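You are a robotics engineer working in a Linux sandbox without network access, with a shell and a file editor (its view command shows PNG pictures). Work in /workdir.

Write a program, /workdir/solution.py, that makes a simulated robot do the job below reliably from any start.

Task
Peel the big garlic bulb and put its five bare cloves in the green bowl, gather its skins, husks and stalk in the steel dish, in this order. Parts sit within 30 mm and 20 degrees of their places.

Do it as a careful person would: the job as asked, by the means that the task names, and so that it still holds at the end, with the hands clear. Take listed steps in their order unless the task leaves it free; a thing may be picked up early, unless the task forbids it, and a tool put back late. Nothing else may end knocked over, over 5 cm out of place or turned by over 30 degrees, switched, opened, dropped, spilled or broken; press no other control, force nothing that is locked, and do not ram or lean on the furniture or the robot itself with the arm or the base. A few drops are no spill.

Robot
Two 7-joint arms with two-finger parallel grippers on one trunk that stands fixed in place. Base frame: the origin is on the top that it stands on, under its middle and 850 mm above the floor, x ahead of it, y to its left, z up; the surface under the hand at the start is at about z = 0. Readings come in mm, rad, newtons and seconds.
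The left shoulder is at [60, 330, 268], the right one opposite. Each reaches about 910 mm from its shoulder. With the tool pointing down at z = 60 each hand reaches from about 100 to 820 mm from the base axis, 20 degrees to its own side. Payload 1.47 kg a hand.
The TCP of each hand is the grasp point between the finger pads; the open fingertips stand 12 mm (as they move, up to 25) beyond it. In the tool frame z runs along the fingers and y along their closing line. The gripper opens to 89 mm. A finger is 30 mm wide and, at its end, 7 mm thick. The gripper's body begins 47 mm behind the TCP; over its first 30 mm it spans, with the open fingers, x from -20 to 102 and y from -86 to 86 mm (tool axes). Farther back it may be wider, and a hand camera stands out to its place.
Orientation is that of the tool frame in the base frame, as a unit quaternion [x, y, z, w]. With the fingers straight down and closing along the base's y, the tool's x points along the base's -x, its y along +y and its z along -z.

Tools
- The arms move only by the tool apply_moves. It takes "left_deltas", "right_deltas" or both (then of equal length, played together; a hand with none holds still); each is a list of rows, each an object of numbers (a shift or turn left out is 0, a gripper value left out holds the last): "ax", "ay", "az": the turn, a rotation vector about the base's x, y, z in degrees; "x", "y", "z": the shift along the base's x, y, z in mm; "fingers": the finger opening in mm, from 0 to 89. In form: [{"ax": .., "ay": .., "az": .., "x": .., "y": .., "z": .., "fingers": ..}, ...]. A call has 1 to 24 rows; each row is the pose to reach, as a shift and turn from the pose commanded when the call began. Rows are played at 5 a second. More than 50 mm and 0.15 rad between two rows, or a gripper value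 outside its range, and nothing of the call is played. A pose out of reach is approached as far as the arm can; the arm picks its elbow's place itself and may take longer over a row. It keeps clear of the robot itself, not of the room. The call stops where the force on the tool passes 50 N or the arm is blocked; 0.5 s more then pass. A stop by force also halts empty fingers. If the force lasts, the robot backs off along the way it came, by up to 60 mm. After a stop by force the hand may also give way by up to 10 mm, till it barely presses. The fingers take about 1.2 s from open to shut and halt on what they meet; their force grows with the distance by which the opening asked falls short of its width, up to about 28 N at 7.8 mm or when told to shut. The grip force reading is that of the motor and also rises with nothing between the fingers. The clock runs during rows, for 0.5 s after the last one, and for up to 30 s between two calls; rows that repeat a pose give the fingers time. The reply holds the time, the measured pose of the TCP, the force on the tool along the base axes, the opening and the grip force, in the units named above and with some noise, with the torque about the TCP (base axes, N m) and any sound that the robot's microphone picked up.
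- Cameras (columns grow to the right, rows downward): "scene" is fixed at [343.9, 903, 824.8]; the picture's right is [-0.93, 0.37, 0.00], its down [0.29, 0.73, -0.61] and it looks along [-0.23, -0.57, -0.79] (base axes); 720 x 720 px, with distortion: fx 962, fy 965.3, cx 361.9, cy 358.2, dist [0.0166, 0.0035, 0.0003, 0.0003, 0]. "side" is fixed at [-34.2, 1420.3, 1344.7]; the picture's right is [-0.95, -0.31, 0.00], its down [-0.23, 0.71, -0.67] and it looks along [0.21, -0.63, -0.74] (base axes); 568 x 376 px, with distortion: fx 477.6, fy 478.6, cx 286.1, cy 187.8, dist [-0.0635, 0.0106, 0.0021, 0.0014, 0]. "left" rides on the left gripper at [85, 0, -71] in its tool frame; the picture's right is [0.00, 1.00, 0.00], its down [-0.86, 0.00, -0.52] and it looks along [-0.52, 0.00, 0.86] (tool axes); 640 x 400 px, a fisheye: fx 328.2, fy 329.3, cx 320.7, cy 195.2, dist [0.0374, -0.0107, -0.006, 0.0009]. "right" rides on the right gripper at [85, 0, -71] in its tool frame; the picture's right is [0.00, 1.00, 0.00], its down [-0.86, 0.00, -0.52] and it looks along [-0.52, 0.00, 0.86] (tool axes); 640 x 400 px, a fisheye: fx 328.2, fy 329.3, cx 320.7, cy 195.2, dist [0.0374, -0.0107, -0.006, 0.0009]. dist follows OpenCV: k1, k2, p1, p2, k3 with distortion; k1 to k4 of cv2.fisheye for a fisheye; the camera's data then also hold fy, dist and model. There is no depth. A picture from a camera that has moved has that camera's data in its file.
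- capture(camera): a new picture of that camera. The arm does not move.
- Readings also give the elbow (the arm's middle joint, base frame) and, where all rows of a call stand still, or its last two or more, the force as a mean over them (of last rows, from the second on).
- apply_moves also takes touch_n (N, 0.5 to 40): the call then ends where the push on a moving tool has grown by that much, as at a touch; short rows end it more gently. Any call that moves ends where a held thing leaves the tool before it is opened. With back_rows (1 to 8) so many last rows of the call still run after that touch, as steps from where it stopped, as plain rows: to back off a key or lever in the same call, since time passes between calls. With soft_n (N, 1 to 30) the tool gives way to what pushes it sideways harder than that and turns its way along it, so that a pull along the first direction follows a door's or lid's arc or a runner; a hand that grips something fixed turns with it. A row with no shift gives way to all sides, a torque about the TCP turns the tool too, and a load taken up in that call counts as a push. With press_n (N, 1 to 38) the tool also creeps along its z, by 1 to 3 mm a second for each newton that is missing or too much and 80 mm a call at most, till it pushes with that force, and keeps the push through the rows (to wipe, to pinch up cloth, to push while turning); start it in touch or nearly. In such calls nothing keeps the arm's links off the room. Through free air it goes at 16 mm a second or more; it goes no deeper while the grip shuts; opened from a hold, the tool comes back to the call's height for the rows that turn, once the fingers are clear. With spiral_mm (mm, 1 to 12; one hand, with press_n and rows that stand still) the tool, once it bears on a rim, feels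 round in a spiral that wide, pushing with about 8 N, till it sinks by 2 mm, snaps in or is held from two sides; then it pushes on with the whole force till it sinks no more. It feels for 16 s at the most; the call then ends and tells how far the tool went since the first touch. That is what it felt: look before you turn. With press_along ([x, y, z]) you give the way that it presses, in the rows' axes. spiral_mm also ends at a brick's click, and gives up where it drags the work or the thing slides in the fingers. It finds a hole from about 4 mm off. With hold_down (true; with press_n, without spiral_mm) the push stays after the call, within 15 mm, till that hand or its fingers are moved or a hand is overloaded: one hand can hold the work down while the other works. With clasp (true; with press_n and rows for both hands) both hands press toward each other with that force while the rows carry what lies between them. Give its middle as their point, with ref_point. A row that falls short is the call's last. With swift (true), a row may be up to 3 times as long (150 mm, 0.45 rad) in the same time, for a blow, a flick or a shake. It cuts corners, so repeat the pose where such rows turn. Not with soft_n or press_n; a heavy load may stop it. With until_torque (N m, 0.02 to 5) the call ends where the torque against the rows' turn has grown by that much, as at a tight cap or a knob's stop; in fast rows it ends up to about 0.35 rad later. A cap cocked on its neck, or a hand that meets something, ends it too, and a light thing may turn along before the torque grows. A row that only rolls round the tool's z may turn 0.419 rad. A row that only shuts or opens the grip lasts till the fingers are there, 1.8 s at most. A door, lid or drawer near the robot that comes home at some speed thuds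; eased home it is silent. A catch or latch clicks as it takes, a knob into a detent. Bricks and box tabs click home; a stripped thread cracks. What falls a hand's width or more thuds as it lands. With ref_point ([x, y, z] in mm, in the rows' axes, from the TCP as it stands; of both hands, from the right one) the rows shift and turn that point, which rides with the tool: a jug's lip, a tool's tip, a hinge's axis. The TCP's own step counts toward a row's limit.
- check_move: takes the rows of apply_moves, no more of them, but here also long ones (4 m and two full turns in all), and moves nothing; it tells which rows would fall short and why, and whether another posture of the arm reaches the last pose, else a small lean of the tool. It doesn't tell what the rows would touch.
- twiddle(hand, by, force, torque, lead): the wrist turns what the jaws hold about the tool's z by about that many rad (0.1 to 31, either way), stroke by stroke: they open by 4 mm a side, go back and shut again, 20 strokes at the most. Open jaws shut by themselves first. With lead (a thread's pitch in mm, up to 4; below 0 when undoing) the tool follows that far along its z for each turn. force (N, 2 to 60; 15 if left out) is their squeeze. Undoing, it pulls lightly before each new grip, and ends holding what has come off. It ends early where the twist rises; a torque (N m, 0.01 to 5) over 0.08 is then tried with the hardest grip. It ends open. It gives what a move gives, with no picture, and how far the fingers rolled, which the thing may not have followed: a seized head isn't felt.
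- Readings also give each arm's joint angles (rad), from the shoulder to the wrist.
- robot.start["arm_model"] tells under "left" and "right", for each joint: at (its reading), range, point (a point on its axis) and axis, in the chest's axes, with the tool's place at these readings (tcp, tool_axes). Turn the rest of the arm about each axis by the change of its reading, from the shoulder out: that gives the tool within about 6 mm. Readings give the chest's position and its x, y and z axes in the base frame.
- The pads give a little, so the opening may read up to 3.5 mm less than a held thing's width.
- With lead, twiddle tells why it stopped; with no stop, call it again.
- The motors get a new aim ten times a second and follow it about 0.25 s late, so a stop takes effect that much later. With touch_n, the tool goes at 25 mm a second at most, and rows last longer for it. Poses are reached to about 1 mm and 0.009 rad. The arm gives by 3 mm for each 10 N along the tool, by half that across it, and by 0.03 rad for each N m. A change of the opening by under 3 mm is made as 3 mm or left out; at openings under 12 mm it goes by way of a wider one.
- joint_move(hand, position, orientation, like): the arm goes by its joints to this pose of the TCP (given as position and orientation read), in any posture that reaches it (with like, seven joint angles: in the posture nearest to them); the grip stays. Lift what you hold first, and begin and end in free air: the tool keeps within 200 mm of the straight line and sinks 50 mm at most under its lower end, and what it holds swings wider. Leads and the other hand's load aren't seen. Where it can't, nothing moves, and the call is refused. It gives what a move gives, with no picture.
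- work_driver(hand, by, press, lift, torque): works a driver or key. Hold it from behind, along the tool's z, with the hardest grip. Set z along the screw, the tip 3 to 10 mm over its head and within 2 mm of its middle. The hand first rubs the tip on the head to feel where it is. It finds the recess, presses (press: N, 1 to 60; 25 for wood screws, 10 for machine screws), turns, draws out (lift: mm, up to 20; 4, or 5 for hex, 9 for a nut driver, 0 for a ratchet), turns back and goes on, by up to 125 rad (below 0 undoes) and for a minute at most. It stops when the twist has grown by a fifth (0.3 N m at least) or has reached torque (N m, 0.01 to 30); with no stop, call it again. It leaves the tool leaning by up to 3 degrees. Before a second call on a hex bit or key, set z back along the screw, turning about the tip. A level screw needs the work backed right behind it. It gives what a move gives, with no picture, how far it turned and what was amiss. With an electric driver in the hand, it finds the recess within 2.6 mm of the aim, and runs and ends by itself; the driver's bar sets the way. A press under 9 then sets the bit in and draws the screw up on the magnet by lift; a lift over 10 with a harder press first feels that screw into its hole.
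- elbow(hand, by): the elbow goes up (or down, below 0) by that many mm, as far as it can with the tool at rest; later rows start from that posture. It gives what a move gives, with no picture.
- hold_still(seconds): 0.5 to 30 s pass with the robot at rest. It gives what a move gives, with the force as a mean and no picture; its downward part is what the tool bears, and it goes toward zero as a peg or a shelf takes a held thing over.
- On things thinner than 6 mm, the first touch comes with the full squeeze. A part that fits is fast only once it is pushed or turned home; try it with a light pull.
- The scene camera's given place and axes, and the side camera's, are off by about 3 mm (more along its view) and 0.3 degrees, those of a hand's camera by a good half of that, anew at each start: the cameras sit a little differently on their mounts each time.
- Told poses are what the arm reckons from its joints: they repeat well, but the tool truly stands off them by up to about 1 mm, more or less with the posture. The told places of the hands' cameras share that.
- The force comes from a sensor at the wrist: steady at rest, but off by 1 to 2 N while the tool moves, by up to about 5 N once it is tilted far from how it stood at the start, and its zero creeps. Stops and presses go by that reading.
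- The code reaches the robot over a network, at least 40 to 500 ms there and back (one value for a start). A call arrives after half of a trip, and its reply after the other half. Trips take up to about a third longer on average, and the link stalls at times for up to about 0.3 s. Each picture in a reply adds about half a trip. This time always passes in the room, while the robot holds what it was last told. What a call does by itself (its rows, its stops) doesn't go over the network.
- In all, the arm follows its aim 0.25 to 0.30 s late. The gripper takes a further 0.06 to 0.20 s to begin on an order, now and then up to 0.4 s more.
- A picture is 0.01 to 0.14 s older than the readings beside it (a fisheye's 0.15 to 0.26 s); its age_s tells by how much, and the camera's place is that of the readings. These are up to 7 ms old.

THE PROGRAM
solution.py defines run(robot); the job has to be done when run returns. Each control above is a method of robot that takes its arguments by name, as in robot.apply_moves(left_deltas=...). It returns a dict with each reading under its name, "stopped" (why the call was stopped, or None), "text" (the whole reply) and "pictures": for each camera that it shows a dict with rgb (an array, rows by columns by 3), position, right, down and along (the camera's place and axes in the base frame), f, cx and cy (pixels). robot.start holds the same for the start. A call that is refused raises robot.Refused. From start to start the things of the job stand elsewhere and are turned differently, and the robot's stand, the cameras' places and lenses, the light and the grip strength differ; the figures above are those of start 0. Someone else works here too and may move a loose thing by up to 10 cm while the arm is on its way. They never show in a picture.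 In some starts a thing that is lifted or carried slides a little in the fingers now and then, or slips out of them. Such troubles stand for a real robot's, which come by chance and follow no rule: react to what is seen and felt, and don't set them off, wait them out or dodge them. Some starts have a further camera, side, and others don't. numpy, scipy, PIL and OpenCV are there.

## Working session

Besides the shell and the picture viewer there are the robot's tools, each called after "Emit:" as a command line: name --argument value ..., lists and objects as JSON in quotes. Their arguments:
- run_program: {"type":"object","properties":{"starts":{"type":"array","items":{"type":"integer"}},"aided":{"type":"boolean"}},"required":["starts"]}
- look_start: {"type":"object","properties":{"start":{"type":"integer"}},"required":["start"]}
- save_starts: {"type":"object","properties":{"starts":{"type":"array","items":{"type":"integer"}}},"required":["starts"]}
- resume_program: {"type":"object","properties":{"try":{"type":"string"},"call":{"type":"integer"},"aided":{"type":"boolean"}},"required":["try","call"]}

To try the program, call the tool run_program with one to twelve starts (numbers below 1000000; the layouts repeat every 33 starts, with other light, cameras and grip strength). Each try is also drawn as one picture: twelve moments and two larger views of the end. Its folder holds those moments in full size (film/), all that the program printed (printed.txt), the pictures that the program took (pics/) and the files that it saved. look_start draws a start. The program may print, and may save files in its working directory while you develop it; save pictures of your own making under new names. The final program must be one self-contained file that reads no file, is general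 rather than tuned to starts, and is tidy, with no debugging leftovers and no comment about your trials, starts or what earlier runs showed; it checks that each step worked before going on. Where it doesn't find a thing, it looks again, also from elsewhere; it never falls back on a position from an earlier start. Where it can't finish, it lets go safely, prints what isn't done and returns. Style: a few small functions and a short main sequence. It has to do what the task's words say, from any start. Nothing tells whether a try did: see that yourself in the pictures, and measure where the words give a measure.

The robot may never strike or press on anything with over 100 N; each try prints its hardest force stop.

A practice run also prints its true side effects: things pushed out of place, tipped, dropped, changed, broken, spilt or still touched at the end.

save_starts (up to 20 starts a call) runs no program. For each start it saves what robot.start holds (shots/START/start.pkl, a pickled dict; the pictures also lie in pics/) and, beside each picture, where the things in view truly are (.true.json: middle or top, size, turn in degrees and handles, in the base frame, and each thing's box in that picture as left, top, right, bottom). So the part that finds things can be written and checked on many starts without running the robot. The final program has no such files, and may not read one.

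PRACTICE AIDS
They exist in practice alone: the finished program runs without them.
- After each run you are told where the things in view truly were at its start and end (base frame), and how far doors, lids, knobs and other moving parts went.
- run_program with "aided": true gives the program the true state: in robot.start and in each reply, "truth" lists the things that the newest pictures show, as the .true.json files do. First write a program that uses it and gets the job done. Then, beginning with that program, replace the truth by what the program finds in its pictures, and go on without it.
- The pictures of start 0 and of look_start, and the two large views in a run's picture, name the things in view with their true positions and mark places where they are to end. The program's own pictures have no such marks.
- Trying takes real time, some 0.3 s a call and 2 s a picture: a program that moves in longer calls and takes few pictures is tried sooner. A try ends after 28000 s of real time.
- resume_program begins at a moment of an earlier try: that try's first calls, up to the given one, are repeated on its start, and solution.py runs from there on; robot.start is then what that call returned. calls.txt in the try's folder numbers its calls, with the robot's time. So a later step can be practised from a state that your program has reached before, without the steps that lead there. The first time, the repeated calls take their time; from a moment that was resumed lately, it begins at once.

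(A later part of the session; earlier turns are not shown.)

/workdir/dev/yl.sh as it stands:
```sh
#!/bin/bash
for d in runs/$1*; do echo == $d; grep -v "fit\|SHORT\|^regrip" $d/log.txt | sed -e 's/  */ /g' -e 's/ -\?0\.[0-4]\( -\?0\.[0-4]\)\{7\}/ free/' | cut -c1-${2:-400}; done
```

Emit:
run_program --starts '[9,24]' --aided true

```text
start 9: the program ran to its end; ended at 529 s after 337 calls; force stops 0; side effects: big garlic is still touched; picture: runs/088_start9/film.png
truly, at the start (base frame, mm): bowl middle [217.0, -211.0, 34.0], turned -115.0 degrees; steel dish middle [254.0, 211.0, 30.0], turned 60.0 degrees; purple garlic husk middle [239.0, -25.0, 38.0], turned -78.0 degrees; purple garlic husk middle [245.0, -8.0, 38.0], turned -78.0 degrees; purple garlic husk middle [233.0, 6.0, 38.0], turned -78.0 degrees; purple garlic husk middle [212.0, -2.0, 38.0], turned -78.0 degrees; purple garlic husk middle [217.0, -27.0, 38.0], turned -78.0 degrees; big garlic skin middle [232.0, -27.0, 32.0], turned -78.0 degrees; big garlic skin middle [226.0, 4.0, 32.0], turned -78.0 degrees; big garlic stalk middle [229.0, -11.0, 52.0], turned -78.0 degrees; little garlic board middle [229.0, -11.0, 4.0], turned -78.0 degrees
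truly, at the end (base frame, mm): bowl middle [217.0, -211.0, 34.0], turned -115.0 degrees; big garlic clove middle [317.0, 81.0, 11.0], turned 167.0 degrees; big garlic clove middle [346.0, -11.0, 104.0], turned -142.0 degrees; big garlic clove middle [353.0, 3.0, 111.0], turned -140.0 degrees; big garlic clove middle [338.0, 54.0, 7.0], turned 45.0 degrees; big garlic clove middle [320.0, 0.0, 117.0], turned -142.0 degrees; steel dish middle [254.0, 211.0, 30.0], turned 60.0 degrees; purple garlic husk middle [267.0, 138.0, 12.0], turned 38.0 degrees; purple garlic husk middle [347.0, 125.0, 9.0], turned 120.0 degrees; purple garlic husk middle [359.0, 116.0, 8.0], turned -65.0 degrees; purple garlic husk middle [347.0, 48.0, 3.0], turned 45.0 degrees; purple garlic husk middle [283.0, 80.0, 3.0], turned -80.0 degrees; big garlic skin middle [377.0, 162.0, 14.0], turned 28.0 degrees; big garlic skin middle [427.0, 158.0, 15.0], turned 26.0 degrees; big garlic stalk middle [343.0, -14.0, 134.0], turned -142.0 degrees; little garlic board middle [229.0, -11.0, 4.0], turned -78.0 degrees

start 24: the program ran to its end; ended at 341 s after 249 calls; force stops 0; side effects: big garlic is still touched; picture: runs/088_start24/film.png
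truly, at the start (base frame, mm): bowl middle [296.0, 290.0, 34.0], turned -18.0 degrees; steel dish middle [228.0, -170.0, 30.0], turned 156.0 degrees; purple garlic husk middle [224.0, 121.0, 38.0], turned 88.0 degrees; purple garlic husk middle [213.0, 106.0, 38.0], turned 88.0 degrees; purple garlic husk middle [222.0, 89.0, 38.0], turned 88.0 degrees; purple garlic husk middle [244.0, 91.0, 38.0], turned 88.0 degrees; purple garlic husk middle [245.0, 117.0, 38.0], turned 88.0 degrees; big garlic skin middle [230.0, 121.0, 32.0], turned 88.0 degrees; big garlic skin middle [229.0, 89.0, 32.0], turned 88.0 degrees; big garlic stalk middle [230.0, 105.0, 52.0], turned 88.0 degrees; little garlic board middle [230.0, 105.0, 4.0], turned 88.0 degrees
truly, at the end (base frame, mm): bowl middle [296.0, 290.0, 34.0], turned -18.0 degrees; big garlic clove middle [364.0, -7.0, 117.0], turned -51.0 degrees; big garlic clove middle [362.0, 8.0, 108.0], turned -52.0 degrees; big garlic clove middle [347.0, 14.0, 105.0], turned -51.0 degrees; big garlic clove middle [332.0, 2.0, 112.0], turned -51.0 degrees; big garlic clove middle [345.0, -15.0, 121.0], turned -51.0 degrees; steel dish middle [228.0, -170.0, 30.0], turned 156.0 degrees; purple garlic husk middle [303.0, -35.0, 11.0], turned -111.0 degrees; purple garlic husk middle [301.0, -156.0, 10.0], turned 169.0 degrees; purple garlic husk middle [323.0, -154.0, 28.0], turned 139.0 degrees; purple garlic husk middle [295.0, -146.0, 27.0], turned 48.0 degrees; purple garlic husk middle [238.0, -104.0, 16.0], turned -110.0 degrees; big garlic skin middle [250.0, -195.0, 17.0], turned -62.0 degrees; big garlic skin middle [270.0, -150.0, 17.0], turned 101.0 degrees; big garlic stalk middle [350.0, 13.0, 135.0], turned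 -51.0 degrees; little garlic board middle [230.0, 105.0, 4.0], turned 88.0 degrees
```

```bash
cd /workdir && dev/yl.sh 088
```

```text
== runs/088_start24
skin 0 | g18.7<pop> v-0.1 0.1 0.1 0.1 0.5 1.6 B<snap> o 
skin 0 | g18.5<pop> v0.4 free 
skin 180 | g18.5 v-0.1 0.1 0.1 1.0 B o<pop> 
skin 180 | g18.5<snap> v0.7 0.1 0.9 B o<pop, pop> <snap>
skin 180 | g18.5 v0.1 free 
husk 162 F<pop> cream 0.00 purple 0.70 h:23,233,310,90,H c:163,232,309,92 True 
husk 90 F <pop> cream 0.83 purple 0.10 h:230,24,310,H c:155,312,H [ 0. -0.2 -0. ] [ 1.8 0.3 -1.2] [ 0.6 -0.1 4.1] [ 0.3 1. -0. ] CLAMP g30.5 [ 0.6 0.7 -3.8] <pop, snap, thud> o False 
husk 90 h:228,309,90 c:157,26,310,90 | g8.9<pop> v0.0 free cream 0.00 purple 0.84 h:227,311,H c:155,25,310,90 True 
husk 18 F False 
husk 18 h:216,303 c:141,17,303,81 | g0.0 v0.0 B o CLAMP g30.0 [-0.8 1.2 -5.5] o False 
husk 306 F<pop> cream 0.00 purple 0.62 h:219,H c:145,16,218,302,81 True 
husk 234 F<pop> cream 0.00 purple 0.97 h:H,H c:137,14,223,308,74 True 
END 340.5
== runs/088_start9
husk 162 F <pop> cream 0.48 purple 0.05 h:227^,29,313,90,H c:228,313^,92^,H [-0.1 -0.2 -0.2] [ 0.3 -0.2 -0.5] [-0.2 0.1 3.3] [ 0. -0.4 -0.1] CLAMP g30.0 [ 0.3 0. -0.4] <snap> o False 
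husk 162 h:152,235,24,316,83 c:236^,85 | g8.8<pop> v0.1 -0.0 -0.1 0.1 0.9 B o CLAMP g29.6 [-0.9 -0.6 -3.2] <snap> o<pop> False 
husk 162 h:154,23,234^,317,84 c:235^,86 | g8.8 v0.1 -0.1 -0.2 1.1 B o CLAMP g28.8 [-0.6 -0.4 -1.9] <snap> o False 
husk 162 h:153,23,233,315,85 c:233^,84 | g8.8<pop> v-0.1 -0.0 0.0 0.1 0.5 0.7 1.7 B o CLAMP g29.6 [-0.1 -0.3 -2.8] <snap> o False 
husk 162 h:153^,233,25,317^,84^ c:235,85 | g8.8<pop> v-0.1 free cream 0.00 purple 0.48 h:228^,30,314,94,H c:154,228^,314^,92^ True 
husk 90 F <pop> cream 0.73 purple 0.19 h:17^,235^,310^,H c:165^,16^,234^,306^,H [-0.2 0.1 -0.1] [ 1.4 -0. -0.1] [0.8 0.1 4.8] [ 0.4 -0.2 1.6] CLAMP g30.0 [-0.1 -0.5 -2.3] <snap> o False 
husk 90 h:18^,236^,311^,85 c:15,161^,238^,311,85^ | g8.8<pop> v0.3 free cream 0.00 purple 0.73 h:19^,236^,311^,H c:163^,18^,234^,310^,88^ True 
husk 18 F<pop> cream 0.00 purple 0.79 h:236,311,H c:163,21,235,312,90 True 
 STOP left 411.7 stopped in row 6 (left hand): the held thing left the tool; the commanded pose is now the 
husk 306 F <pop, pop, thud, thud> False 
husk 306 h:310 c:163,308,97 | g8.8 v0.2 0.1 0.2 1.7 B o CLAMP g30.9 [-0.8 -0.9 -2.8] o False 
husk 306 h:310 c:161,308^,95 | g0.0<pop> v0.2 B o<thud> CLAMP g28.8 [-0.5 -1.2 -3.7] o False 
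husk 234 F False 
husk 234 h: c:155,314,92 | g0.0 v0.2 B o CLAMP g26.9 [-0.4 -0.7 -3.5] o False 
END 528.4
```

```bash
cd /workdir && ls src && wc -l src/*.py && cat src/f_peel.py
```

```text
a_base.py
b_bulb.py
c_fit.py
d_find.py
dev.py
e_room.py
f_peel.py
g_main.py
j1.py
j2.py
k1.py
poses.py
x1.py
x2.py
x3.py
x4.py
x5.py
x6.py
x7.py
xq.py
xs.py
y0.py
y1.py
y2.py
y3.py
  239 src/a_base.py
   31 src/b_bulb.py
   83 src/c_fit.py
  171 src/d_find.py
   44 src/dev.py
  169 src/e_room.py
  323 src/f_peel.py
  115 src/g_main.py
  103 src/j1.py
   65 src/j2.py
   22 src/k1.py
   13 src/poses.py
   16 src/x1.py
   19 src/x2.py
   11 src/x3.py
   29 src/x4.py
   20 src/x5.py
   25 src/x6.py
   16 src/x7.py
   33 src/xq.py
   78 src/xs.py
   35 src/y0.py
   46 src/y1.py
   11 src/y2.py
   17 src/y3.py
 1734 total
# ---------------------------------------------------------------- peeling

Tab = namedtuple("Tab", "radius height slope width opening seating lay_height")
PINCHES = {"skin": Tab(25.5, 49, 25, 19, 29, (2.5, 4.5), 48), "husk": Tab(11.3, 59, 0, 9, 15, (3, 6, 8, 10, 12, 14, 16), 30)}


def tab_pose(tab):
    """The fingertips at a tab that stands toward the bulb's x, pointing inward, the camera at the root's side."""
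    z = -(np.cos(np.radians(tab.slope)) * X + np.sin(np.radians(tab.slope)) * Z)
    return pose([tab.radius, 0, tab.height] - z * tip_reach(tab.width), np.column_stack([np.cross(z, Y), -Y, z]))


class Bulb:
    """The bulb in the holder's fingers, and the pieces left on it."""

    def __init__(self, counter, holder, standing):
        self.counter, self.holder = counter, holder
        self.puller, = (arm for arm in counter.arms if arm is not holder)
        self.hold = np.linalg.inv(holder.measured()) @ standing
        self.mismatch = np.zeros(3)
        self.aside = (400, 2000 * self.puller.side, 0)
        self.left = {kind: list(angles) for kind, angles in ANGLES.items()}
        places = [np.array([350.0, y, 112]) for y in sorted(range(-100, 101, 20), key=abs)]
        place = max(places, key=lambda p: min(counter.outside("bowl", p), counter.outside("dish", p), 90))
        self.work = pose(place) @ turn(-30 * holder.side * X) @ pose(-26 * Z) @ turn(-90 * holder.side * Z)

    def frame(self):
        if not self.holder.holds():
            raise GiveUp("the bulb has slipped out of the fingers")
        return pose(self.mismatch) @ self.holder.measured() @ self.hold

    def tug(self):
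        """The force between the two hands."""
        return (self.puller.read("contact_force") - self.holder.read("contact_force")) / 2

    def regrip(self, height):
        """Stand the bulb on the counter, loosen the fingers and take the stalk straight from above, that far up."""
        hand, lean = self.holder, np.linalg.inv(self.hold)
        self.puller.park()
        stands = (pose(spot - ROOT * Z) @ turn((hand.bearing(spot) - azimuth(lean[:3, 0])) * Z) @ lean
                  for spot in self.counter.spots("bulb", hand, (350, 150 * hand.side, 0)))
        goal = self.counter.clearest((carry(goal, hand_points(20)), goal) for goal in stands)
        hand.travel(pose(16 * Z) @ goal)
        hand.line(pose(-6 * Z) @ goal, step=3, touch_n=2)
        standing = self.frame()
        log('regrip', hand.readings['clock'], standing[:3, 3], DEV['gap'])  #DEV
        standing[2, 3] = -ROOT
        hand.grip(18)
        hand.line(downward(carry(standing, height * Z), azimuth(goal[:3, 0])), step=8, rest=1)
        hand.grip(0)
        self.hold = np.linalg.inv(hand.measured()) @ standing
        self.hold[1, 3] = 0
        hand.shift(60 * Z, step=15)

    def face(self, angle, toward):
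        """Roll the bulb till that side of it faces that way."""
        axes = self.holder.aim[:3, :3]
        self.holder.roll(wrap(azimuth(toward @ axes) - azimuth(self.frame()[:3, :3] @ heading(angle) @ axes)))

    def present(self, angle, tab):
        """Hold that side of the bulb before the puller, which stands ready for such a tab."""
        ready = tab_pose(tab) @ pose(-45 * Z)
        posts = {self.holder: downward(self.hold[2, 3] * Z, 90 * self.holder.side), self.puller: ready}
        for arm in sorted(posts, key=lambda arm: arm.aim[2, 3]):
            away = np.linalg.inv(self.work @ posts[arm]) @ arm.aim
            if np.linalg.norm(away[:3, 3]) > (8 if arm is self.holder else 45) or away[2, 2] < 0.88:
                arm.travel(self.work @ posts[arm])
        self.face(angle, self.work[:3, 0])
        self.puller.line(self.frame() @ turn(angle * Z) @ ready, rest=1)

    def shot(self, arm):
        DEV['extra'] = dict(hold=self.hold, left={k: list(v) for k, v in self.left.items()}, holder=self.holder.name, mismatch=self.mismatch.copy())  #DEV
        return arm.look(), self.holder.measured()

    def fit(self, shots, doubts):
        """Correct the bulb's pose in the fingers; with more doubts also the cameras' places and the arms' mismatch."""
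        def parts(unknowns):
            shift, vector, *offsets = np.r_[unknowns, np.zeros(15 - len(unknowns))].reshape(5, 3)
            return self.hold @ pose(shift) @ turn(vector, 87 * Z), *offsets

        def place(unknowns, shot):
            (view, hand), (hold, own, other, mismatch) = shot, parts(unknowns)
            error = -own @ view.axes if view.arm is self.holder else self.mismatch + mismatch - other @ view.axes
            return pose(error) @ hand @ hold

        unknowns, quality = fit_outlines(shots, bulb_points(self.left), place, np.array(doubts, float))
        log('   fit', unknowns, quality)  #DEV
        self.hold, own, other, mismatch = parts(unknowns)
        self.holder.camera_offset += own
        self.puller.camera_offset += other
        self.mismatch += mismatch
        return quality

    def calibrate(self):
        DEV['tag'] = 'cal'  #DEV
        shots = []
        for angle, roll in ((0, -60), (90, 0), (180, 60), (270, 0)):
            self.present(angle + 20, PINCHES["skin"])
            self.puller.line(self.puller.aim @ turn(roll * Z))
            shots += [self.shot(arm) for arm in (self.puller, self.holder)[:1 if roll else 2]]
        self.fit(shots, [2, 2, 2, 3, 3, 6] + [2.5] * 6 + [0.7] * 3)

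    def sight(self, angle, tab):
        """Present that side, and see how the bulb sits in the fingers now."""
        self.present(angle, tab)
        self.fit([self.shot(arm) for arm in (self.puller, self.holder)], [1.5, 1.5, 1.5, 3, 3, 3])

    def bears(self, kind, angle):
        """Look whether a piece is still on: a skin hides the purple, a husk shows it, a clove stands out in cream."""
        def shows(measure, radius, aside=0):
            self.present(angle + aside, PINCHES["skin"])
            belly = carry(self.frame() @ turn(angle * Z), np.mgrid[radius - 3:radius + 4, -6:7:2, 20:28].reshape(3, -1).T)
            share = plan([self.shot(self.puller)[0]], belly[None], measure).mean()
            DEV['shares'] = DEV.get('shares', []) + [(angle, round(float(share), 2))]  #DEV
            return share > 0.3

        DEV['tag'] = 'bears-%s-%d' % (kind, angle)  #DEV
        if kind == "clove":
            return all(shows(cream, 18, aside) for aside in (80, -80, 30))
        return shows(purple, 24) == (kind == "husk")


def take_bulb(counter):
    """Pick the bulb up by its stalk."""
    for _ in range(4):
        hand = counter.free_arm(counter.place("bulb"))
        hand.grip(36)
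        counter.boards.append(counter.place("bulb"))
        standing = bulb_pose(counter.locate(hand, "bulb"), counter.poses["bulb"])
        dev_bulb(standing)  #DEV
        goal = hand.over(carry(standing, 78 * Z))
        hand.travel(pose(35 * Z) @ goal)
        if hand.line(goal, step=5, rest=1, touch_n=4) and 6 < hand.grip(0) < 14:
            bulb = Bulb(counter, hand, standing)
            hand.shift(60 * Z, step=15)
            if hand.holds():
                counter.boards.append(standing[:3, 3])
                return bulb
        hand.grip(36)
    raise GiveUp("the bulb's stalk can't be gripped")


def follows(bulb, outward, zero):
    """Whether the pinched piece comes along. The pull is kept too weak to break a clove off."""
    for distance in (0.5, 0.35, 0.35, 0.35, 0.35, 0.5, 0.6, 0.8):
        bulb.puller.shift(distance * outward, rest=1)
        DEV['t'] += ' %.1f' % ((zero - bulb.tug()) @ outward)  #DEV
        if (zero - bulb.tug()) @ outward > 0.7:
            return False
    return True


def clamp(bulb, angle):
    """Squeeze a husk's shoulder and the root together: that seats a husk or a clove that is half loose."""
    hand, ready = bulb.puller, bulb.puller.aim
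    hand.grip(46)
    bulb.holder.shift(60 * Z)
    frame = bulb.frame() @ turn(angle * Z)
    goal = frame @ pose([5.5, 0, 24.5]) @ turn(-68 * Y) @ pose(-tip_reach(31) * Z) @ turn(90 * hand.side * Z)
    hand.line(goal @ pose(-45 * Z))
    hand.line(goal, step=8, rest=1)
    zero = bulb.tug()  #DEV
    hand.grip(0)
    hand.shift(0 * Z, rest=3)
    DEV['t'] += ' CLAMP g%.1f %s %s' % (hand.gap(), np.round((bulb.tug() - zero) @ frame[:3, :3], 1), heard())  #DEV
    DEV['tag'] = 'clamp'; hand.look()  #DEV
    hand.grip(46)
    hand.line(goal @ pose(-45 * Z), step=15)
    hand.line(ready)
    bulb.holder.shift(-60 * Z)
    DEV['t'] += ' o' + heard()  #DEV


def came_along(bulb, angle, frame):
    """Whether a clove sits in the husk that has been drawn out; the holder's camera looks into it."""
    inside = carry(pose(45 * frame[:3, 0]) @ frame, np.mgrid[12:19, -3:4:2, 19:29].reshape(3, -1).T)
    camera = azimuth(np.linalg.inv(bulb.hold)[:3, 0])
    bulb.face(camera - 115 * np.sign(wrap(camera - angle)), frame[:3, 0])
    DEV['tag'] = 'inside'; DEV['extra'] = inside  #DEV
    view = bulb.holder.look()
    DEV['t'] += ' cream %.2f purple %.2f' % (plan([view], inside[None], cream).mean(), plan([view], inside[None], purple).mean())  #DEV
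    return plan([view], inside[None], cream).mean() > 0.06


def put_back(bulb, tab, angle):
    """Set a husk with its clove back on the root."""
    hand = bulb.puller
    bulb.face(angle, bulb.work[:3, 0])
    frame = bulb.frame() @ turn(angle * Z)
    zero = bulb.tug()  #DEV
    for place in ([8, 0, 3], [0, 0, 3], [0, 0, -3], [0, 0, 1]):
        hand.line(frame @ pose(place) @ tab_pose(tab), step=8 if place[0] else 2, rest=1)
        DEV['t'] += ' %s%s' % (np.round((bulb.tug() - zero) @ frame[:3, :3], 1), heard())  #DEV
    hand.grip(tab.opening)
    hand.line(frame @ tab_pose(tab) @ pose(-45 * Z), step=15)
    clamp(bulb, angle)


def pinch_off(bulb, tab, angle, aside):
    """Pinch a tab off centre, which jolts its piece loose, and draw that out if it has come free."""
    frame = bulb.frame() @ turn(angle * Z)
    hand, goal = bulb.puller, frame @ tab_pose(tab)
    outward, across, upward = frame[:3, :3].T
    here = pose(aside * across) @ goal
    hand.line(here, step=8, rest=2)
    zero = bulb.tug()
    hand.grip(0)
    DEV['t'] += ' | g%.1f%s v%.1f' % (hand.gap(), heard(), (bulb.tug() - zero) @ across)  #DEV
    if hand.holds() and follows(bulb, outward, zero):
        hand.line(pose(45 * outward) @ goal, step=15)
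        return
    DEV['t'] += heard()  #DEV
    hand.line(here)
    if tab is PINCHES["skin"] and hand.holds():
        hand.line(pose(-3.5 * upward) @ goal, rest=1)
        hand.line(goal)
    DEV['t'] += ' B' + heard()  #DEV
    hand.grip(tab.opening)
    DEV['t'] += ' o' + heard()  #DEV
    hand.line(goal @ pose(-45 * Z), step=15)
    if tab is PINCHES["husk"]:
        clamp(bulb, angle)


def lay_down(bulb, kind):
    """Lay a piece that hangs by its tab on the counter, hollow side down."""
    hand, counter, tab = bulb.puller, bulb.counter, PINCHES[kind]
    middle = carry(np.linalg.inv(tab_pose(tab)), 35 * Z)

    def lay(spot, side):
        goal = downward(spot + tab.lay_height * Z, hand.bearing(spot) + side) @ turn(tab.slope * Y)
        return spot, pose((spot - carry(goal, middle)) * (X + Y)) @ goal

    points = hand_points(tab.opening + 8)
    lays = (lay(spot, side) for spot in counter.spots(kind, hand, bulb.aside) for side in (0, 50, -50, 100, -100))
    spot, goal = counter.clearest((carry(goal, points), (spot, goal)) for spot, goal in lays if hand.reaches(goal))
    if hand.side * (spot[1] - bulb.work[1, 3]) < 260:
        bulb.holder.park()
    hand.travel(pose(16 * Z) @ goal)
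    if hand.holds():
        hand.line(pose(-8 * Z) @ goal, step=4, touch_n=1.5)
    log('   lay', kind, spot[:2], DEV['gap'], hand.holds(), hand.aim[2, 3], hand.readings['clock'])  #DEV
    counter.note(kind, spot if hand.holds() else hand.lost_at)
    hand.grip(tab.opening + 8)
    hand.shift(60 * Z)


def pull_off(bulb, kind, angle):
    tab, hand = PINCHES[kind], bulb.puller
    for attempt in range(3):
        DEV['tag'] = 'aim-%s-%d' % (kind, angle); DEV['t'] = ''  #DEV
        bulb.sight(angle, tab)
        hand.grip(tab.opening)
        pinch_off(bulb, tab, bulb.frame() @ turn(angle * Z), settle=attempt == 1)
        log(kind, angle, DEV['t'], hand.holds(), heard())  #DEV
        if hand.holds():
            bulb.left[kind].remove(angle)
            lay_down(bulb, kind)
            return


def tip_down(bulb, kind, angle, contact, beyond=0):
    """Tilt the bulb with that side down, and lower it till the contact point meets the counter at a free spot.
    Returns the spot, where the piece will lie, or None if nothing met the counter."""
    hand, counter = bulb.holder, bulb.counter
    lean, contact = turn(-52 * hand.side * X), carry(turn(angle * Z), contact)
    lying = lean @ turn((90 * hand.side - angle) * Z)
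    lying = pose(-carry(lying, contact) - beyond * hand.side * Y) @ lying
    grasp = lying @ np.linalg.inv(bulb.hold)
    points = np.vstack([carry(grasp, hand_points(30)), carry(lying, bulb_points(bulb.left)[::40])])
    spots = (spot for spot in counter.spots(kind, hand, bulb.aside) if hand.reaches(pose(spot) @ grasp))
    spot = counter.clearest((points + spot, spot) for spot in spots)
    bulb.puller.park()
    hand.travel(aloft(pose(spot + grasp[:3, 3]) @ lean @ downward(0 * Z, 0)))
    bulb.face(angle, hand.side * lean[:3, 1])
    hand.shift(spot - beyond * hand.side * Y + 8 * Z - carry(bulb.frame(), contact), step=25, rest=1)
    hand.sounds = ""
    missed = hand.shift(-11.5 * Z, step=2, touch_n=1.5)
    DEV['t'] = '%s %d at %s gap %.0f touch %.1f' % (kind, angle, spot[:2], DEV['gap'], carry(bulb.frame(), contact)[2])  #DEV
    return None if missed else spot


def press_off(bulb, kind, angle):
    """Press a clove against the counter till it snaps off the root, and lift the bulb away from it."""
    hand = bulb.holder
    spot = tip_down(bulb, kind, angle, (24, 0, 19.5))
    if spot is not None:
        hand.shift(0 * Z, rest=2)
        zero, pushes = hand.read("contact_force")[2], [0]
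        while "pop" not in hand.sounds and max(pushes) - 2 < pushes[-1] < 10 and len(pushes) < 7:
            hand.shift(carry(turn(-25 * hand.side * X), -1.3 * Z), rest=1)
            pushes.append(hand.read("contact_force")[2] - zero)
            DEV['t'] += ' %.1f%s' % (pushes[-1], hand.sounds)  #DEV
        hand.shift(carry(turn(-52 * hand.side * X), [0, -25 * hand.side, -3]), step=4)
        bulb.left[kind].remove(angle)
        bulb.counter.note(kind, spot)
    hand.shift(60 * Z)
    log(DEV['t'], heard(), hand.readings['clock'])  #DEV


def strip(bulb, kind, take_off):
    """Take all pieces of a kind off, and see that they are gone."""
    for _ in range(4):
        for angle in list(bulb.left[kind]):
            take_off(bulb, kind, angle)
        DEV['shares'] = []; DEV['tag'] = 'sight'  #DEV
        bulb.sight(0, PINCHES["skin"])
        bulb.left[kind] = [angle for angle in ANGLES[kind] if bulb.bears(kind, angle)]
        log('inspect', kind, DEV['shares'], bulb.left[kind])  #DEV
        if not bulb.left[kind]:
            return
    raise GiveUp(f"a {kind} doesn't come off")


def lay_stalk(bulb):
    hand = bulb.holder
    spot = tip_down(bulb, "stalk", azimuth(-np.linalg.inv(bulb.hold)[:3, 0]), (9, 0, 9), beyond=44)
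    log(DEV['t'])  #DEV
    hand.grip(30)
    bulb.counter.note("stalk", hand.aim[:3, 3] if spot is None else spot)
    hand.shift(-50 * hand.aim[:3, 2], step=15)
```

```bash
cd /workdir && cat src/g_main.py src/b_bulb.py && cat mkf.sh mky.sh lg.sh dev/yl.sh
```

```text
# ---------------------------------------------------------------- gathering

COUNTS = {"clove": 5, "skin": 2, "husk": 5, "stalk": 1}
DISH_SPOTS = [(-45, 0, 0), (45, 0, 0), (0, -35, 0), (0, 35, 0), (-50, 35, 0), (50, -35, 0), (50, 35, 0), (-10, -10, 0)]


def pick_up(counter, arm, piece, attempt):
    """Grip a lying piece from above: a skin across its width, the others where they are narrowest."""
    def grasp(side):
        closing = heading(arm.bearing(piece.place) + side + 90)
        spread = (piece.points - piece.place) @ closing
        opening = min(np.ptp(spread) + 20, 89)
        goal = arm.over(piece.place + closing * (spread.min() + spread.max()) / 2, side)
        lift = 2 - carry(goal, np.vstack([hand_points(opening), hand_points(18)]))[:, 2].min()
        return lift / 4 + spread.std() * (-1 if piece.kind == "skin" else 1), opening, pose(lift * Z) @ goal

    grasps = sorted(map(grasp, range(-150, 151, 15)), key=lambda grasp: grasp[0])[3 * (attempt % 3):]
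    opening, goal = counter.clearest(((carry(goal, hand_points(opening)), (opening, goal)) for _, opening, goal in grasps[:8]), piece)
    arm.grip(opening)
    arm.travel(pose(35 * Z) @ goal)
    landed = arm.line(goal, step=5, touch_n=3) or arm.aim[2, 3] < goal[2, 3] + 10
    DEV['t'] = 'pick %s %s open %.0f clear %.0f z %.1f' % (piece.kind, arm.name, opening, DEV['gap'], arm.measured()[2, 3])  #DEV
    if landed and arm.grip(0) > 3 and arm.shift(20 * Z, step=8, rest=1) and arm.holds():
        log(DEV['t'], 'gap', arm.gap())  #DEV
        arm.shift(40 * Z)
        return True
    log(DEV['t'], 'FAILED gap', arm.gap(), heard())  #DEV
    arm.grip(opening)
    arm.shift(40 * Z)
    return False


def put_in(counter, arm, kind):
    """Let the held piece down into its vessel."""
    vessel = VESSELS[kind]
    counter.locate(arm, vessel)
    number = sum(counter.gathered[other] for other in VESSELS if VESSELS[other] == vessel)
    spot = np.array(DISH_SPOTS[number % len(DISH_SPOTS)]) * (vessel == "dish")
    opening = arm.gap() + 12
    points = np.vstack([hand_points(opening), block((-RADII[kind], -10, 0), (RADII[kind], 10, 22))])
    goals = (arm.over(carry(counter.poses[vessel], share * spot + height * Z), side)
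             for share, height in ((1, 20), (1, 30), (0.6, 30), (0, 40)) for side in (0, 30, -30, 60, -60, 90, -90, 130, -130))
    goal = counter.clearest((carry(goal, points), goal) for goal in goals)
    arm.travel(pose(50 * Z) @ goal)
    if arm.holds():
        arm.line(goal, step=5, touch_n=3)
    held = arm.holds()
    log('   put', kind, held, DEV['gap'], arm.measured()[:3, 3], arm.readings['clock'])  #DEV
    arm.grip(opening)
    arm.shift(60 * Z)
    return held


def fetch(counter, wanted, attempt):
    """Take a piece from the counter to its vessel; if it slips on the way, note where."""
    arm = counter.free_arm(counter.place(VESSELS[wanted.kind]))
    piece = counter.look_for(arm, wanted)
    if piece is None or not pick_up(counter, arm, piece, attempt):
        return False
    counter.loose = [other for other in counter.loose if other is not piece]
    if put_in(counter, arm, piece.kind) or counter.outside(VESSELS[piece.kind], arm.lost_at) < -15:
        counter.gathered[piece.kind] += 1
    else:
        counter.note(piece.kind, arm.lost_at)
    return True


def gather(counter, kinds):
    """Fetch all pieces of these kinds, till a survey shows none left."""
    for vantages in VANTAGES:
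        for kind in kinds:
            failures = 0
            while failures < 10 and (wanted := [piece for piece in counter.loose if piece.kind == kind]):
                failures += not fetch(counter, wanted[0], failures)
        counter.take_stock(vantages)
        if all(counter.gathered[kind] >= COUNTS[kind] for kind in kinds) and not any(p.kind in kinds for p in counter.loose):
            return
    raise GiveUp(f"not every {' and '.join(kinds)} could be gathered")


def let_go(counter, arm):
    """Set down whatever the hand holds, and get it out of the way."""
    if arm.holds():
        spot = counter.spots("bulb", arm, arm.read("position"))[0]
        arm.travel(arm.over(spot + 100 * Z))
        arm.line(arm.over(spot + 3 * Z), step=5, touch_n=2)
        arm.grip(arm.gap() + 20)
    arm.park()


def run(robot):
    readings = dict(robot.start)
    counter = Counter([Arm(robot, name, readings) for name in ("left", "right")])
    try:
        views = counter.search("bulb", "bowl", "dish")
        counter.foreign = [piece for piece in counter.strays(views, WHOLE) if apart(piece.place, counter.place("bulb")) > 60]
        log('foreign', [(p.kind, np.round(p.place[:2]).tolist()) for p in counter.foreign])  #DEV
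        bulb = take_bulb(counter)
        bulb.regrip(103)
        bulb.calibrate()
        strip(bulb, "skin", pull_off)
        strip(bulb, "husk", pull_off)
        bulb.regrip(82)
        bulb.sight(0, PINCHES["skin"])
        strip(bulb, "clove", press_off)
        lay_stalk(bulb)
        gather(counter, ["clove"])
        gather(counter, ["skin", "husk", "stalk"])
        log('DONE', readings['clock'], 'elbow', DEV['elbow'])  #DEV
    except GiveUp as reason:
        log('GIVEUP', reason, readings['clock'])  #DEV
        missing = [f"{COUNTS[kind] - count} {kind}(s)" for kind, count in counter.gathered.items() if count < COUNTS[kind]]
        print(f"Not done: {reason}. Not yet gathered: {', '.join(missing) or 'nothing that is known of'}.")
        for arm in sorted(counter.arms, key=Arm.holds):
            let_go(counter, arm)
# ---------------------------------------------------------------- the bulb's shape and pose
# Its frame has z along the stalk and a skin's tab toward x; z = 0 is the counter while it stands on its board.

ROOT = 8
ANGLES = {"skin": (0, 180), "husk": (162, 90, 18, 306, 234), "clove": (18, 90, 162, 234, 306)}


def surface(rows, arc=None):
    """Dense points along rows of (radius, height): swept through an arc, or flat with a half width a row."""
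    rows = np.array(rows, float)
    run = np.r_[0, np.cumsum(np.linalg.norm(np.diff(rows[:, :2], axis=0), axis=1))]
    points = []
    for radius, height, *half in interpolate.pchip_interpolate(run, rows, np.arange(0, run[-1], 0.45)):
        if arc:
            angles = np.radians(arc) * np.linspace(-0.5, 0.5, int(np.radians(arc) * radius / 0.45) + 2)
            points += [(radius * np.cos(a), radius * np.sin(a), height) for a in angles]
        else:
            points += [(radius, y, height) for y in np.linspace(-half[0], half[0], int(half[0] / 0.22))]
    return np.array(points)


BODIES = {
    "stalk": surface([(9, 9), (8.8, 12), (4, 12.2), (4.6, 40), (5.3, 70), (5.5, 96)], 360),
    "clove": surface([(8.4, 13.1), (17.8, 14.6), (23, 18.1), (25.3, 21.9), (24, 27), (14.5, 34.3), (4.7, 40)], 70),
    "husk": surface([(8.9, 12.2), (16.6, 12.9), (24.7, 17.1), (26.9, 21.9), (24.8, 29.2), (13.4, 36.4), (7, 41)], 70),
    "skin": surface([(8.9, 10.7), (15.8, 11.3), (24.4, 14.8), (28.8, 20.7), (27.2, 29.2), (16.3, 38.4), (15, 43.5)], 178),
}
TABS = {
    "husk": surface([(7, 41, 4), (6.3, 47.9, 3.9), (7.9, 54.9, 3.9), (12.3, 60.6, 4.3), (16.3, 63.7, 4.2)]),
    "skin": surface([(15, 43.8, 10.8), (20.4, 47.8, 9.7), (30.4, 53.7, 8.3)]),
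}
#!/bin/bash
cat src/a_base.py src/dev.py src/b_bulb.py src/c_fit.py src/d_find.py src/e_room.py src/f_peel.py src/g_main.py > solution.py
python3 -c "exec(open('solution.py').read())"; wc -l solution.py
#!/bin/bash
cat src/a_base.py src/dev.py src/b_bulb.py src/c_fit.py src/d_find.py src/e_room.py src/f_peel.py src/g_main.py src/y0.py src/$1.py > solution.py
python3 -c "exec(open('solution.py').read())"; wc -l solution.py
#!/bin/bash
for D in $(ls -d runs/* | tail -${1:-1}); do echo == $D; cat $D/log.txt; done
#!/bin/bash
for d in runs/$1*; do echo == $d; grep -v "fit\|SHORT\|^regrip" $d/log.txt | sed -e 's/  */ /g' -e 's/ -\?0\.[0-4]\( -\?0\.[0-4]\)\{7\}/ free/' | cut -c1-${2:-400}; done
```

```bash
cd /workdir && cat src/a_base.py src/dev.py
```

```text
"""Peel a garlic bulb: bare cloves into the green bowl, then skins, husks and stalk into the steel dish.

One hand holds the bulb by its stalk and turns it, the other pulls the pieces off.
Lengths are in mm, angles in degrees, and a pose is a 4 x 4 matrix.
"""
from collections import namedtuple

import cv2
import numpy as np
from scipy import interpolate, ndimage, spatial
from scipy.spatial.transform import Rotation

X, Y, Z = np.eye(3)
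NEAR, FAR = 290, 700    # the distances from its base between which an arm works upright
FRONT, HIGH = 375, 200  # a hand travels behind this x and above this z
COUNTER_TINT = np.array([-0.06, 0, -0.015])


class GiveUp(Exception):
    """The job cannot go on."""


# ---------------------------------------------------------------- geometry

def unit(v):
    return np.asarray(v, float) / np.linalg.norm(v)


def heading(angle):
    return np.array([np.cos(np.radians(angle)), np.sin(np.radians(angle)), 0.0])


def azimuth(v):
    return np.degrees(np.arctan2(v[1], v[0]))


def wrap(angle, period=360):
    return (angle + period / 2) % period - period / 2


def pose(position=(0, 0, 0), rotation=np.eye(3)):
    out = np.eye(4)
    out[:3, :3], out[:3, 3] = rotation, position
    return out


def turn(vector, about=(0, 0, 0)):
    """The turn by a rotation vector about a point."""
    rotation = Rotation.from_rotvec(vector, degrees=True).as_matrix()
    return pose(about - rotation @ about, rotation)


def turn_vector(rotation):
    return Rotation.from_matrix(rotation[:3, :3]).as_rotvec(degrees=True)


def carry(frame, points):
    return np.asarray(points, float) @ frame[:3, :3].T + frame[:3, 3]


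def downward(position, camera_side):
    """The tool pointing down, with its camera toward that azimuth."""
    x = heading(camera_side)
    return pose(position, np.column_stack([x, np.cross(x, Z), -Z]))


def aloft(frame):
    return pose([min(FRONT - frame[0, 3], 0), 0, max(HIGH - frame[2, 3], 0)]) @ frame


def tip_reach(opening):
    """How far the fingertips stand beyond the TCP."""
    return np.sqrt(55 ** 2 - (opening / 2 - 9) ** 2) - 30


# ---------------------------------------------------------------- robot

class View:
    """A picture of a hand's fisheye camera, as logarithms, its colour cast taken out by the look of the counter."""

    def __init__(self, picture, arm):
        self.arm, self.opening = arm, arm.gap()
        self.rgb = np.asarray(picture["rgb"])  #DEV
        self.axes = np.array([picture["right"], picture["down"], picture["along"]], float)
        self.origin = np.asarray(picture["position"], float) + arm.camera_offset @ self.axes
        self.focal = np.array([picture["f"], picture["fy"]])
        self.centre = np.array([picture["cx"], picture["cy"]])
        self.dist = np.r_[picture["dist"][::-1], 1]
        self.logs = np.log(cv2.GaussianBlur(np.float32(picture["rgb"]), (0, 0), 0.8) + 12)
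        upper = self.logs[:200:4, ::4].reshape(-1, 3)
        dark = upper[upper.mean(1) <= np.median(upper.mean(1))]
        self.logs -= np.clip(np.median(dark - dark[:, 1:2], 0) - COUNTER_TINT, -0.08, 0.08).astype(np.float32)
        self.counter_level = np.median(self.logs[::4, ::4, 0])
        self.slopes = [cv2.Sobel(np.log(np.exp(self.logs) + 13), -1, dx, 1 - dx) / 8 for dx in (1, 0)]

    def project(self, points):
        local = (points - self.origin) @ self.axes.T
        flat, depth = local[..., :2], local[..., 2:]
        radius = np.linalg.norm(flat, axis=-1, keepdims=True) + 1e-9
        angle = np.minimum(np.arctan2(radius, depth), 1.3)
        return flat / radius * angle * np.polyval(self.dist, angle ** 2) * self.focal + self.centre

    def colours(self, points):
        """The logarithms of the colours where the points show; NaN outside the picture and behind the fingers."""
        pixels = self.project(points).astype(np.float32)
        logs = cv2.remap(self.logs, pixels, None, cv2.INTER_LINEAR, borderValue=(np.nan,) * 4)
        aside, below = abs(pixels[..., 0] - self.centre[0]), pixels[..., 1] - self.centre[1]
        width = 25 + 0.4 * below + 1.5 * np.maximum(below - 140, 0)
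        logs[(below > 33) & (aside > 1.2 * self.opening - 4) & (aside < 1.4 * self.opening + width)] = np.nan
        return logs


class Arm:
    """One arm with its gripper and hand camera."""

    def __init__(self, robot, name, readings):
        self.robot, self.name, self.readings = robot, name, readings
        model = readings["arm_model"][name]
        self.base = np.add(model["point"][0], readings["chest position"]) * (X + Y)
        self.sense = np.sign(model["axis"][0][2])
        self.side = np.sign(self.base[1])
        self.aim = self.measured()
        self.camera_offset = np.zeros(3)
        self.sounds, self.shut, self.lost_at = "", False, None

    def read(self, key):
        return np.asarray(self.readings[f"{self.name}_{key}"], float)

    def measured(self):
        return pose(self.read("position"), Rotation.from_quat(self.read("orientation")).as_matrix())

    def gap(self):
        return float(self.read("finger_gap"))

    def holds(self):
        return self.shut and self.gap() > 3

    def distance(self, point):
        return np.linalg.norm((point - self.base)[:2])

    def bearing(self, point):
        return azimuth(point - self.base)

    def reaches(self, goal):
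        return NEAR - 15 < self.distance(carry(goal, -280 * Z)) < FAR + 50

    def over(self, point, camera_side=0):
        """Fingertips at the point, the camera that far round from outward. Near the base the tool leans in,
        which keeps the elbow from swinging out behind."""
        bearing = self.bearing(point)
        lean = 25 * (self.distance(point) < NEAR) * heading(bearing + 90)
        return turn(lean, point) @ downward(point + 25 * Z, bearing + camera_side)

    def _done(self, reply, goal):
        self.readings.update(reply)
        self.sounds += str(reply.get("heard") or "")
        arrived = not reply["stopped"] and np.linalg.norm(self.read("position") - goal[:3, 3]) < 12
        dev_reply(self, reply, goal)  #DEV
        self.aim = goal if arrived else self.measured()
        if self.lost_at is None and (not self.holds() or "left the tool" in str(reply["stopped"])):
            self.lost_at = self.read("position")
        return arrived

    def _play(self, shift, vector, count, rest, fingers=None, **options):
        rows = [dict(zip(("x", "y", "z", "ax", "ay", "az"), map(float, np.r_[shift, vector] * min(k / count, 1))))
                for k in range(1, count + rest + 1)]
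        if fingers is not None:
            rows = [dict(row, fingers=float(fingers)) for row in rows]
        goal = pose(shift) @ turn(vector, self.aim[:3, 3]) @ self.aim
        return self._done(self.robot.apply_moves(**{f"{self.name}_deltas": rows}, **options), goal)

    def line(self, goal, step=35, rest=0, **options):
        """Go straight to a pose, so many mm a row. False if the move was stopped or fell short."""
        while rest or not np.allclose(goal, self.aim, atol=1e-3):
            shift, vector = goal[:3, 3] - self.aim[:3, 3], turn_vector(goal @ np.linalg.inv(self.aim))
            needed = int(max(np.linalg.norm(shift) / step, np.linalg.norm(vector) / 8)) + 1
            count = min(needed, 24 - rest)
            if not self._play(shift * count / needed, vector * count / needed, count, rest, **options):
                return False
            if count == needed:
                break
        return True

    def shift(self, vector, **options):
        return self.line(pose(vector) @ self.aim, **options)

    def grip(self, opening):
        self.shut = opening == 0
        if self.shut:
            self.lost_at = None
        self._play(np.zeros(3), np.zeros(3), 1, 0, fingers=min(opening, 89))
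        return self.gap()

    def roll(self, angle):
        """Turn about the tool's z, the way round that the last joint allows, stopping short of its limit."""
        now = -self.sense * np.degrees(self.read("joint angles")[6])
        angle = now - np.clip(wrap(now - angle), -168, 168)
        if abs(angle) > 2:
            self._play(np.zeros(3), self.aim[:3, 2] * angle, int(abs(angle) / 18) + 1, 1)

    def _swing(self, goal):
        """Go by the joints into a plain elbow-up posture, in two halves if the arc would bow out too far."""
        ends = self.aim[:3, 3], goal[:3, 3]
        if np.allclose(goal, self.aim, atol=1e-3):
            return True
        bow = self.base + heading(np.mean([self.bearing(p) for p in ends])) * np.mean([self.distance(p) for p in ends])
        if bow[0] > FRONT + 20:
            middle = np.array([FRONT - 30, bow[1], max(p[2] for p in ends)])
            return self._swing(downward(middle, self.bearing(middle))) and self._swing(goal)
        bearing = self.bearing(goal[:3, 3] - 150 * goal[:3, 2])
        lean = np.cross(-Z, goal[:3, 2])
        upright = turn(-np.degrees(np.arcsin(np.linalg.norm(lean))) * unit(lean + 1e-9)) @ goal
        twist = np.radians(wrap(azimuth(upright[:3, 0]) - bearing))
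        like = [self.sense * np.radians(bearing), -0.1, 0, 2.2, 0, 1.1, -self.sense * np.clip(twist, -3, 3)]
        try:
            reply = self.robot.joint_move(hand=self.name, position=goal[:3, 3].tolist(), like=np.array(like).tolist(),
                                          orientation=Rotation.from_matrix(goal[:3, :3]).as_quat().tolist())
        except self.robot.Refused as error:  #DEV
            log("joint_move refused", self.name, goal[:3, 3], goal[:3, 2], self.aim[:3, 3], str(error)[:150])  #DEV
        #FINAL except self.robot.Refused:
            return self.line(goal)
        return self._done(reply, goal)

    def travel(self, goal):
        """Go up into free air, across, and down to the goal."""
        for _ in range(2):
            if self.line(aloft(self.aim)) and self._swing(aloft(goal)) and self.line(goal):
                return
        raise GiveUp(f"the {self.name} arm's way is blocked")

    def park(self):
        self.travel(downward([260, 510 * self.side, 300], 0))

    def look(self):
        reply = self.robot.capture(camera=self.name)
        dev_look(self, reply)  #DEV
        return View(reply["pictures"][self.name], self)




# dev helpers
import os, pickle
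DEV = dict(n=0, truth=[], f=None, snd='', tag='')
def log(*a):
    if DEV['f'] is None: DEV['f'] = open('log.txt', 'w')
    print(*[np.round(x, 1).tolist() if isinstance(x, np.ndarray) else round(float(x), 2) if isinstance(x, (float, np.floating)) else x for x in a], file=DEV['f'], flush=True)
def dev_reply(arm, r, goal):
    z = [(k, v) for k, v in r.items() if ('sound' in k or 'heard' in k) and v]
    if z: DEV['snd'] += '<%s>' % z[0][1]; DEV['key'] = z[0][0]
    if r['stopped'] and 'changed by as much' not in r['stopped']: log('  STOP', arm.name, r['clock'], r['stopped'][:90])
    e = np.linalg.norm(arm.measured()[:3, 3] - goal[:3, 3])
    if e > 6 and not r['stopped']: log('  SHORT', arm.name, r['clock'], e, goal[:3, 3], arm.read('joint angles'))
    DEV['elbow'] = min(DEV.get('elbow', (99,)), (round(arm.read('elbow')[0]), np.round(goal[:3, 3]).tolist(), np.round(goal[:3, 2], 1).tolist()))
def heard():
    s, DEV['snd'] = DEV['snd'], ''
    return s
def dev_look(arm, r):
    DEV['n'] += 1; DEV['truth'] = r.get('truth', [])
    os.makedirs('v', exist_ok=True)
    pickle.dump(dict(pic=r['pictures'][arm.name], truth=DEV['truth'], arm=arm.name, tag=DEV['tag'], extra=DEV.get('extra'), off=arm.camera_offset.copy(),
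                     read={k: v for k, v in arm.readings.items() if k.startswith(('left_', 'right_', 'clock'))}), open('v/%03d.pkl' % DEV['n'], 'wb'))
def truth(name, T=None):
    return [t for t in (DEV['truth'] if T is None else T) if t['name'].endswith(name)]

def dev_found(name, found, last):
    t = truth({'bulb': 'big garlic stalk', 'bowl': 'bowl', 'dish': 'steel dish'}[name])
    if found is None or np.linalg.norm((found[:3, 3] - last)[:2]) > 10 or (t and np.linalg.norm(found[:2, 3] - t[0]['centre'][:2]) > 5):
        log('   locate', name, None if found is None else found[:2, 3], DEV['score'], 'last', last[:2], 'true', t and t[0]['centre'][:2])
def dev_bulb(T):
    t = truth('big garlic stalk')
    log('bulb', T[:2, 3], azimuth(T[:3, 0]), 'true', t and (t[0]['centre'], t[0]['yaw']))
def dev_pieces(wanted, seen):
    o = []
    for p in seen:
        T = [t for t in DEV['truth'] if 'garlic' in t['name'] and 'board' not in t['name']]
        t = min(T, key=lambda t: np.linalg.norm(t['centre'][:2] - p.place[:2])) if T else None
        e = np.linalg.norm(t['centre'][:2] - p.place[:2]) if t else 0
        if np.linalg.norm(p.place - wanted.place) < 30 or (t and (e > 14 or not t['name'].endswith(p.kind))):
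            o.append('%s %s %s%s' % (p.kind, np.round(p.place - wanted.place)[:2].astype(int).tolist(), DEV['feats'][tuple(p.place)][:3], '' if not t else ' (%s %.0f)' % (t['name'][-5:], e)))
    log('  look', DEV['n'], wanted.kind, np.round(wanted.place[:2]), '; '.join(o))
```

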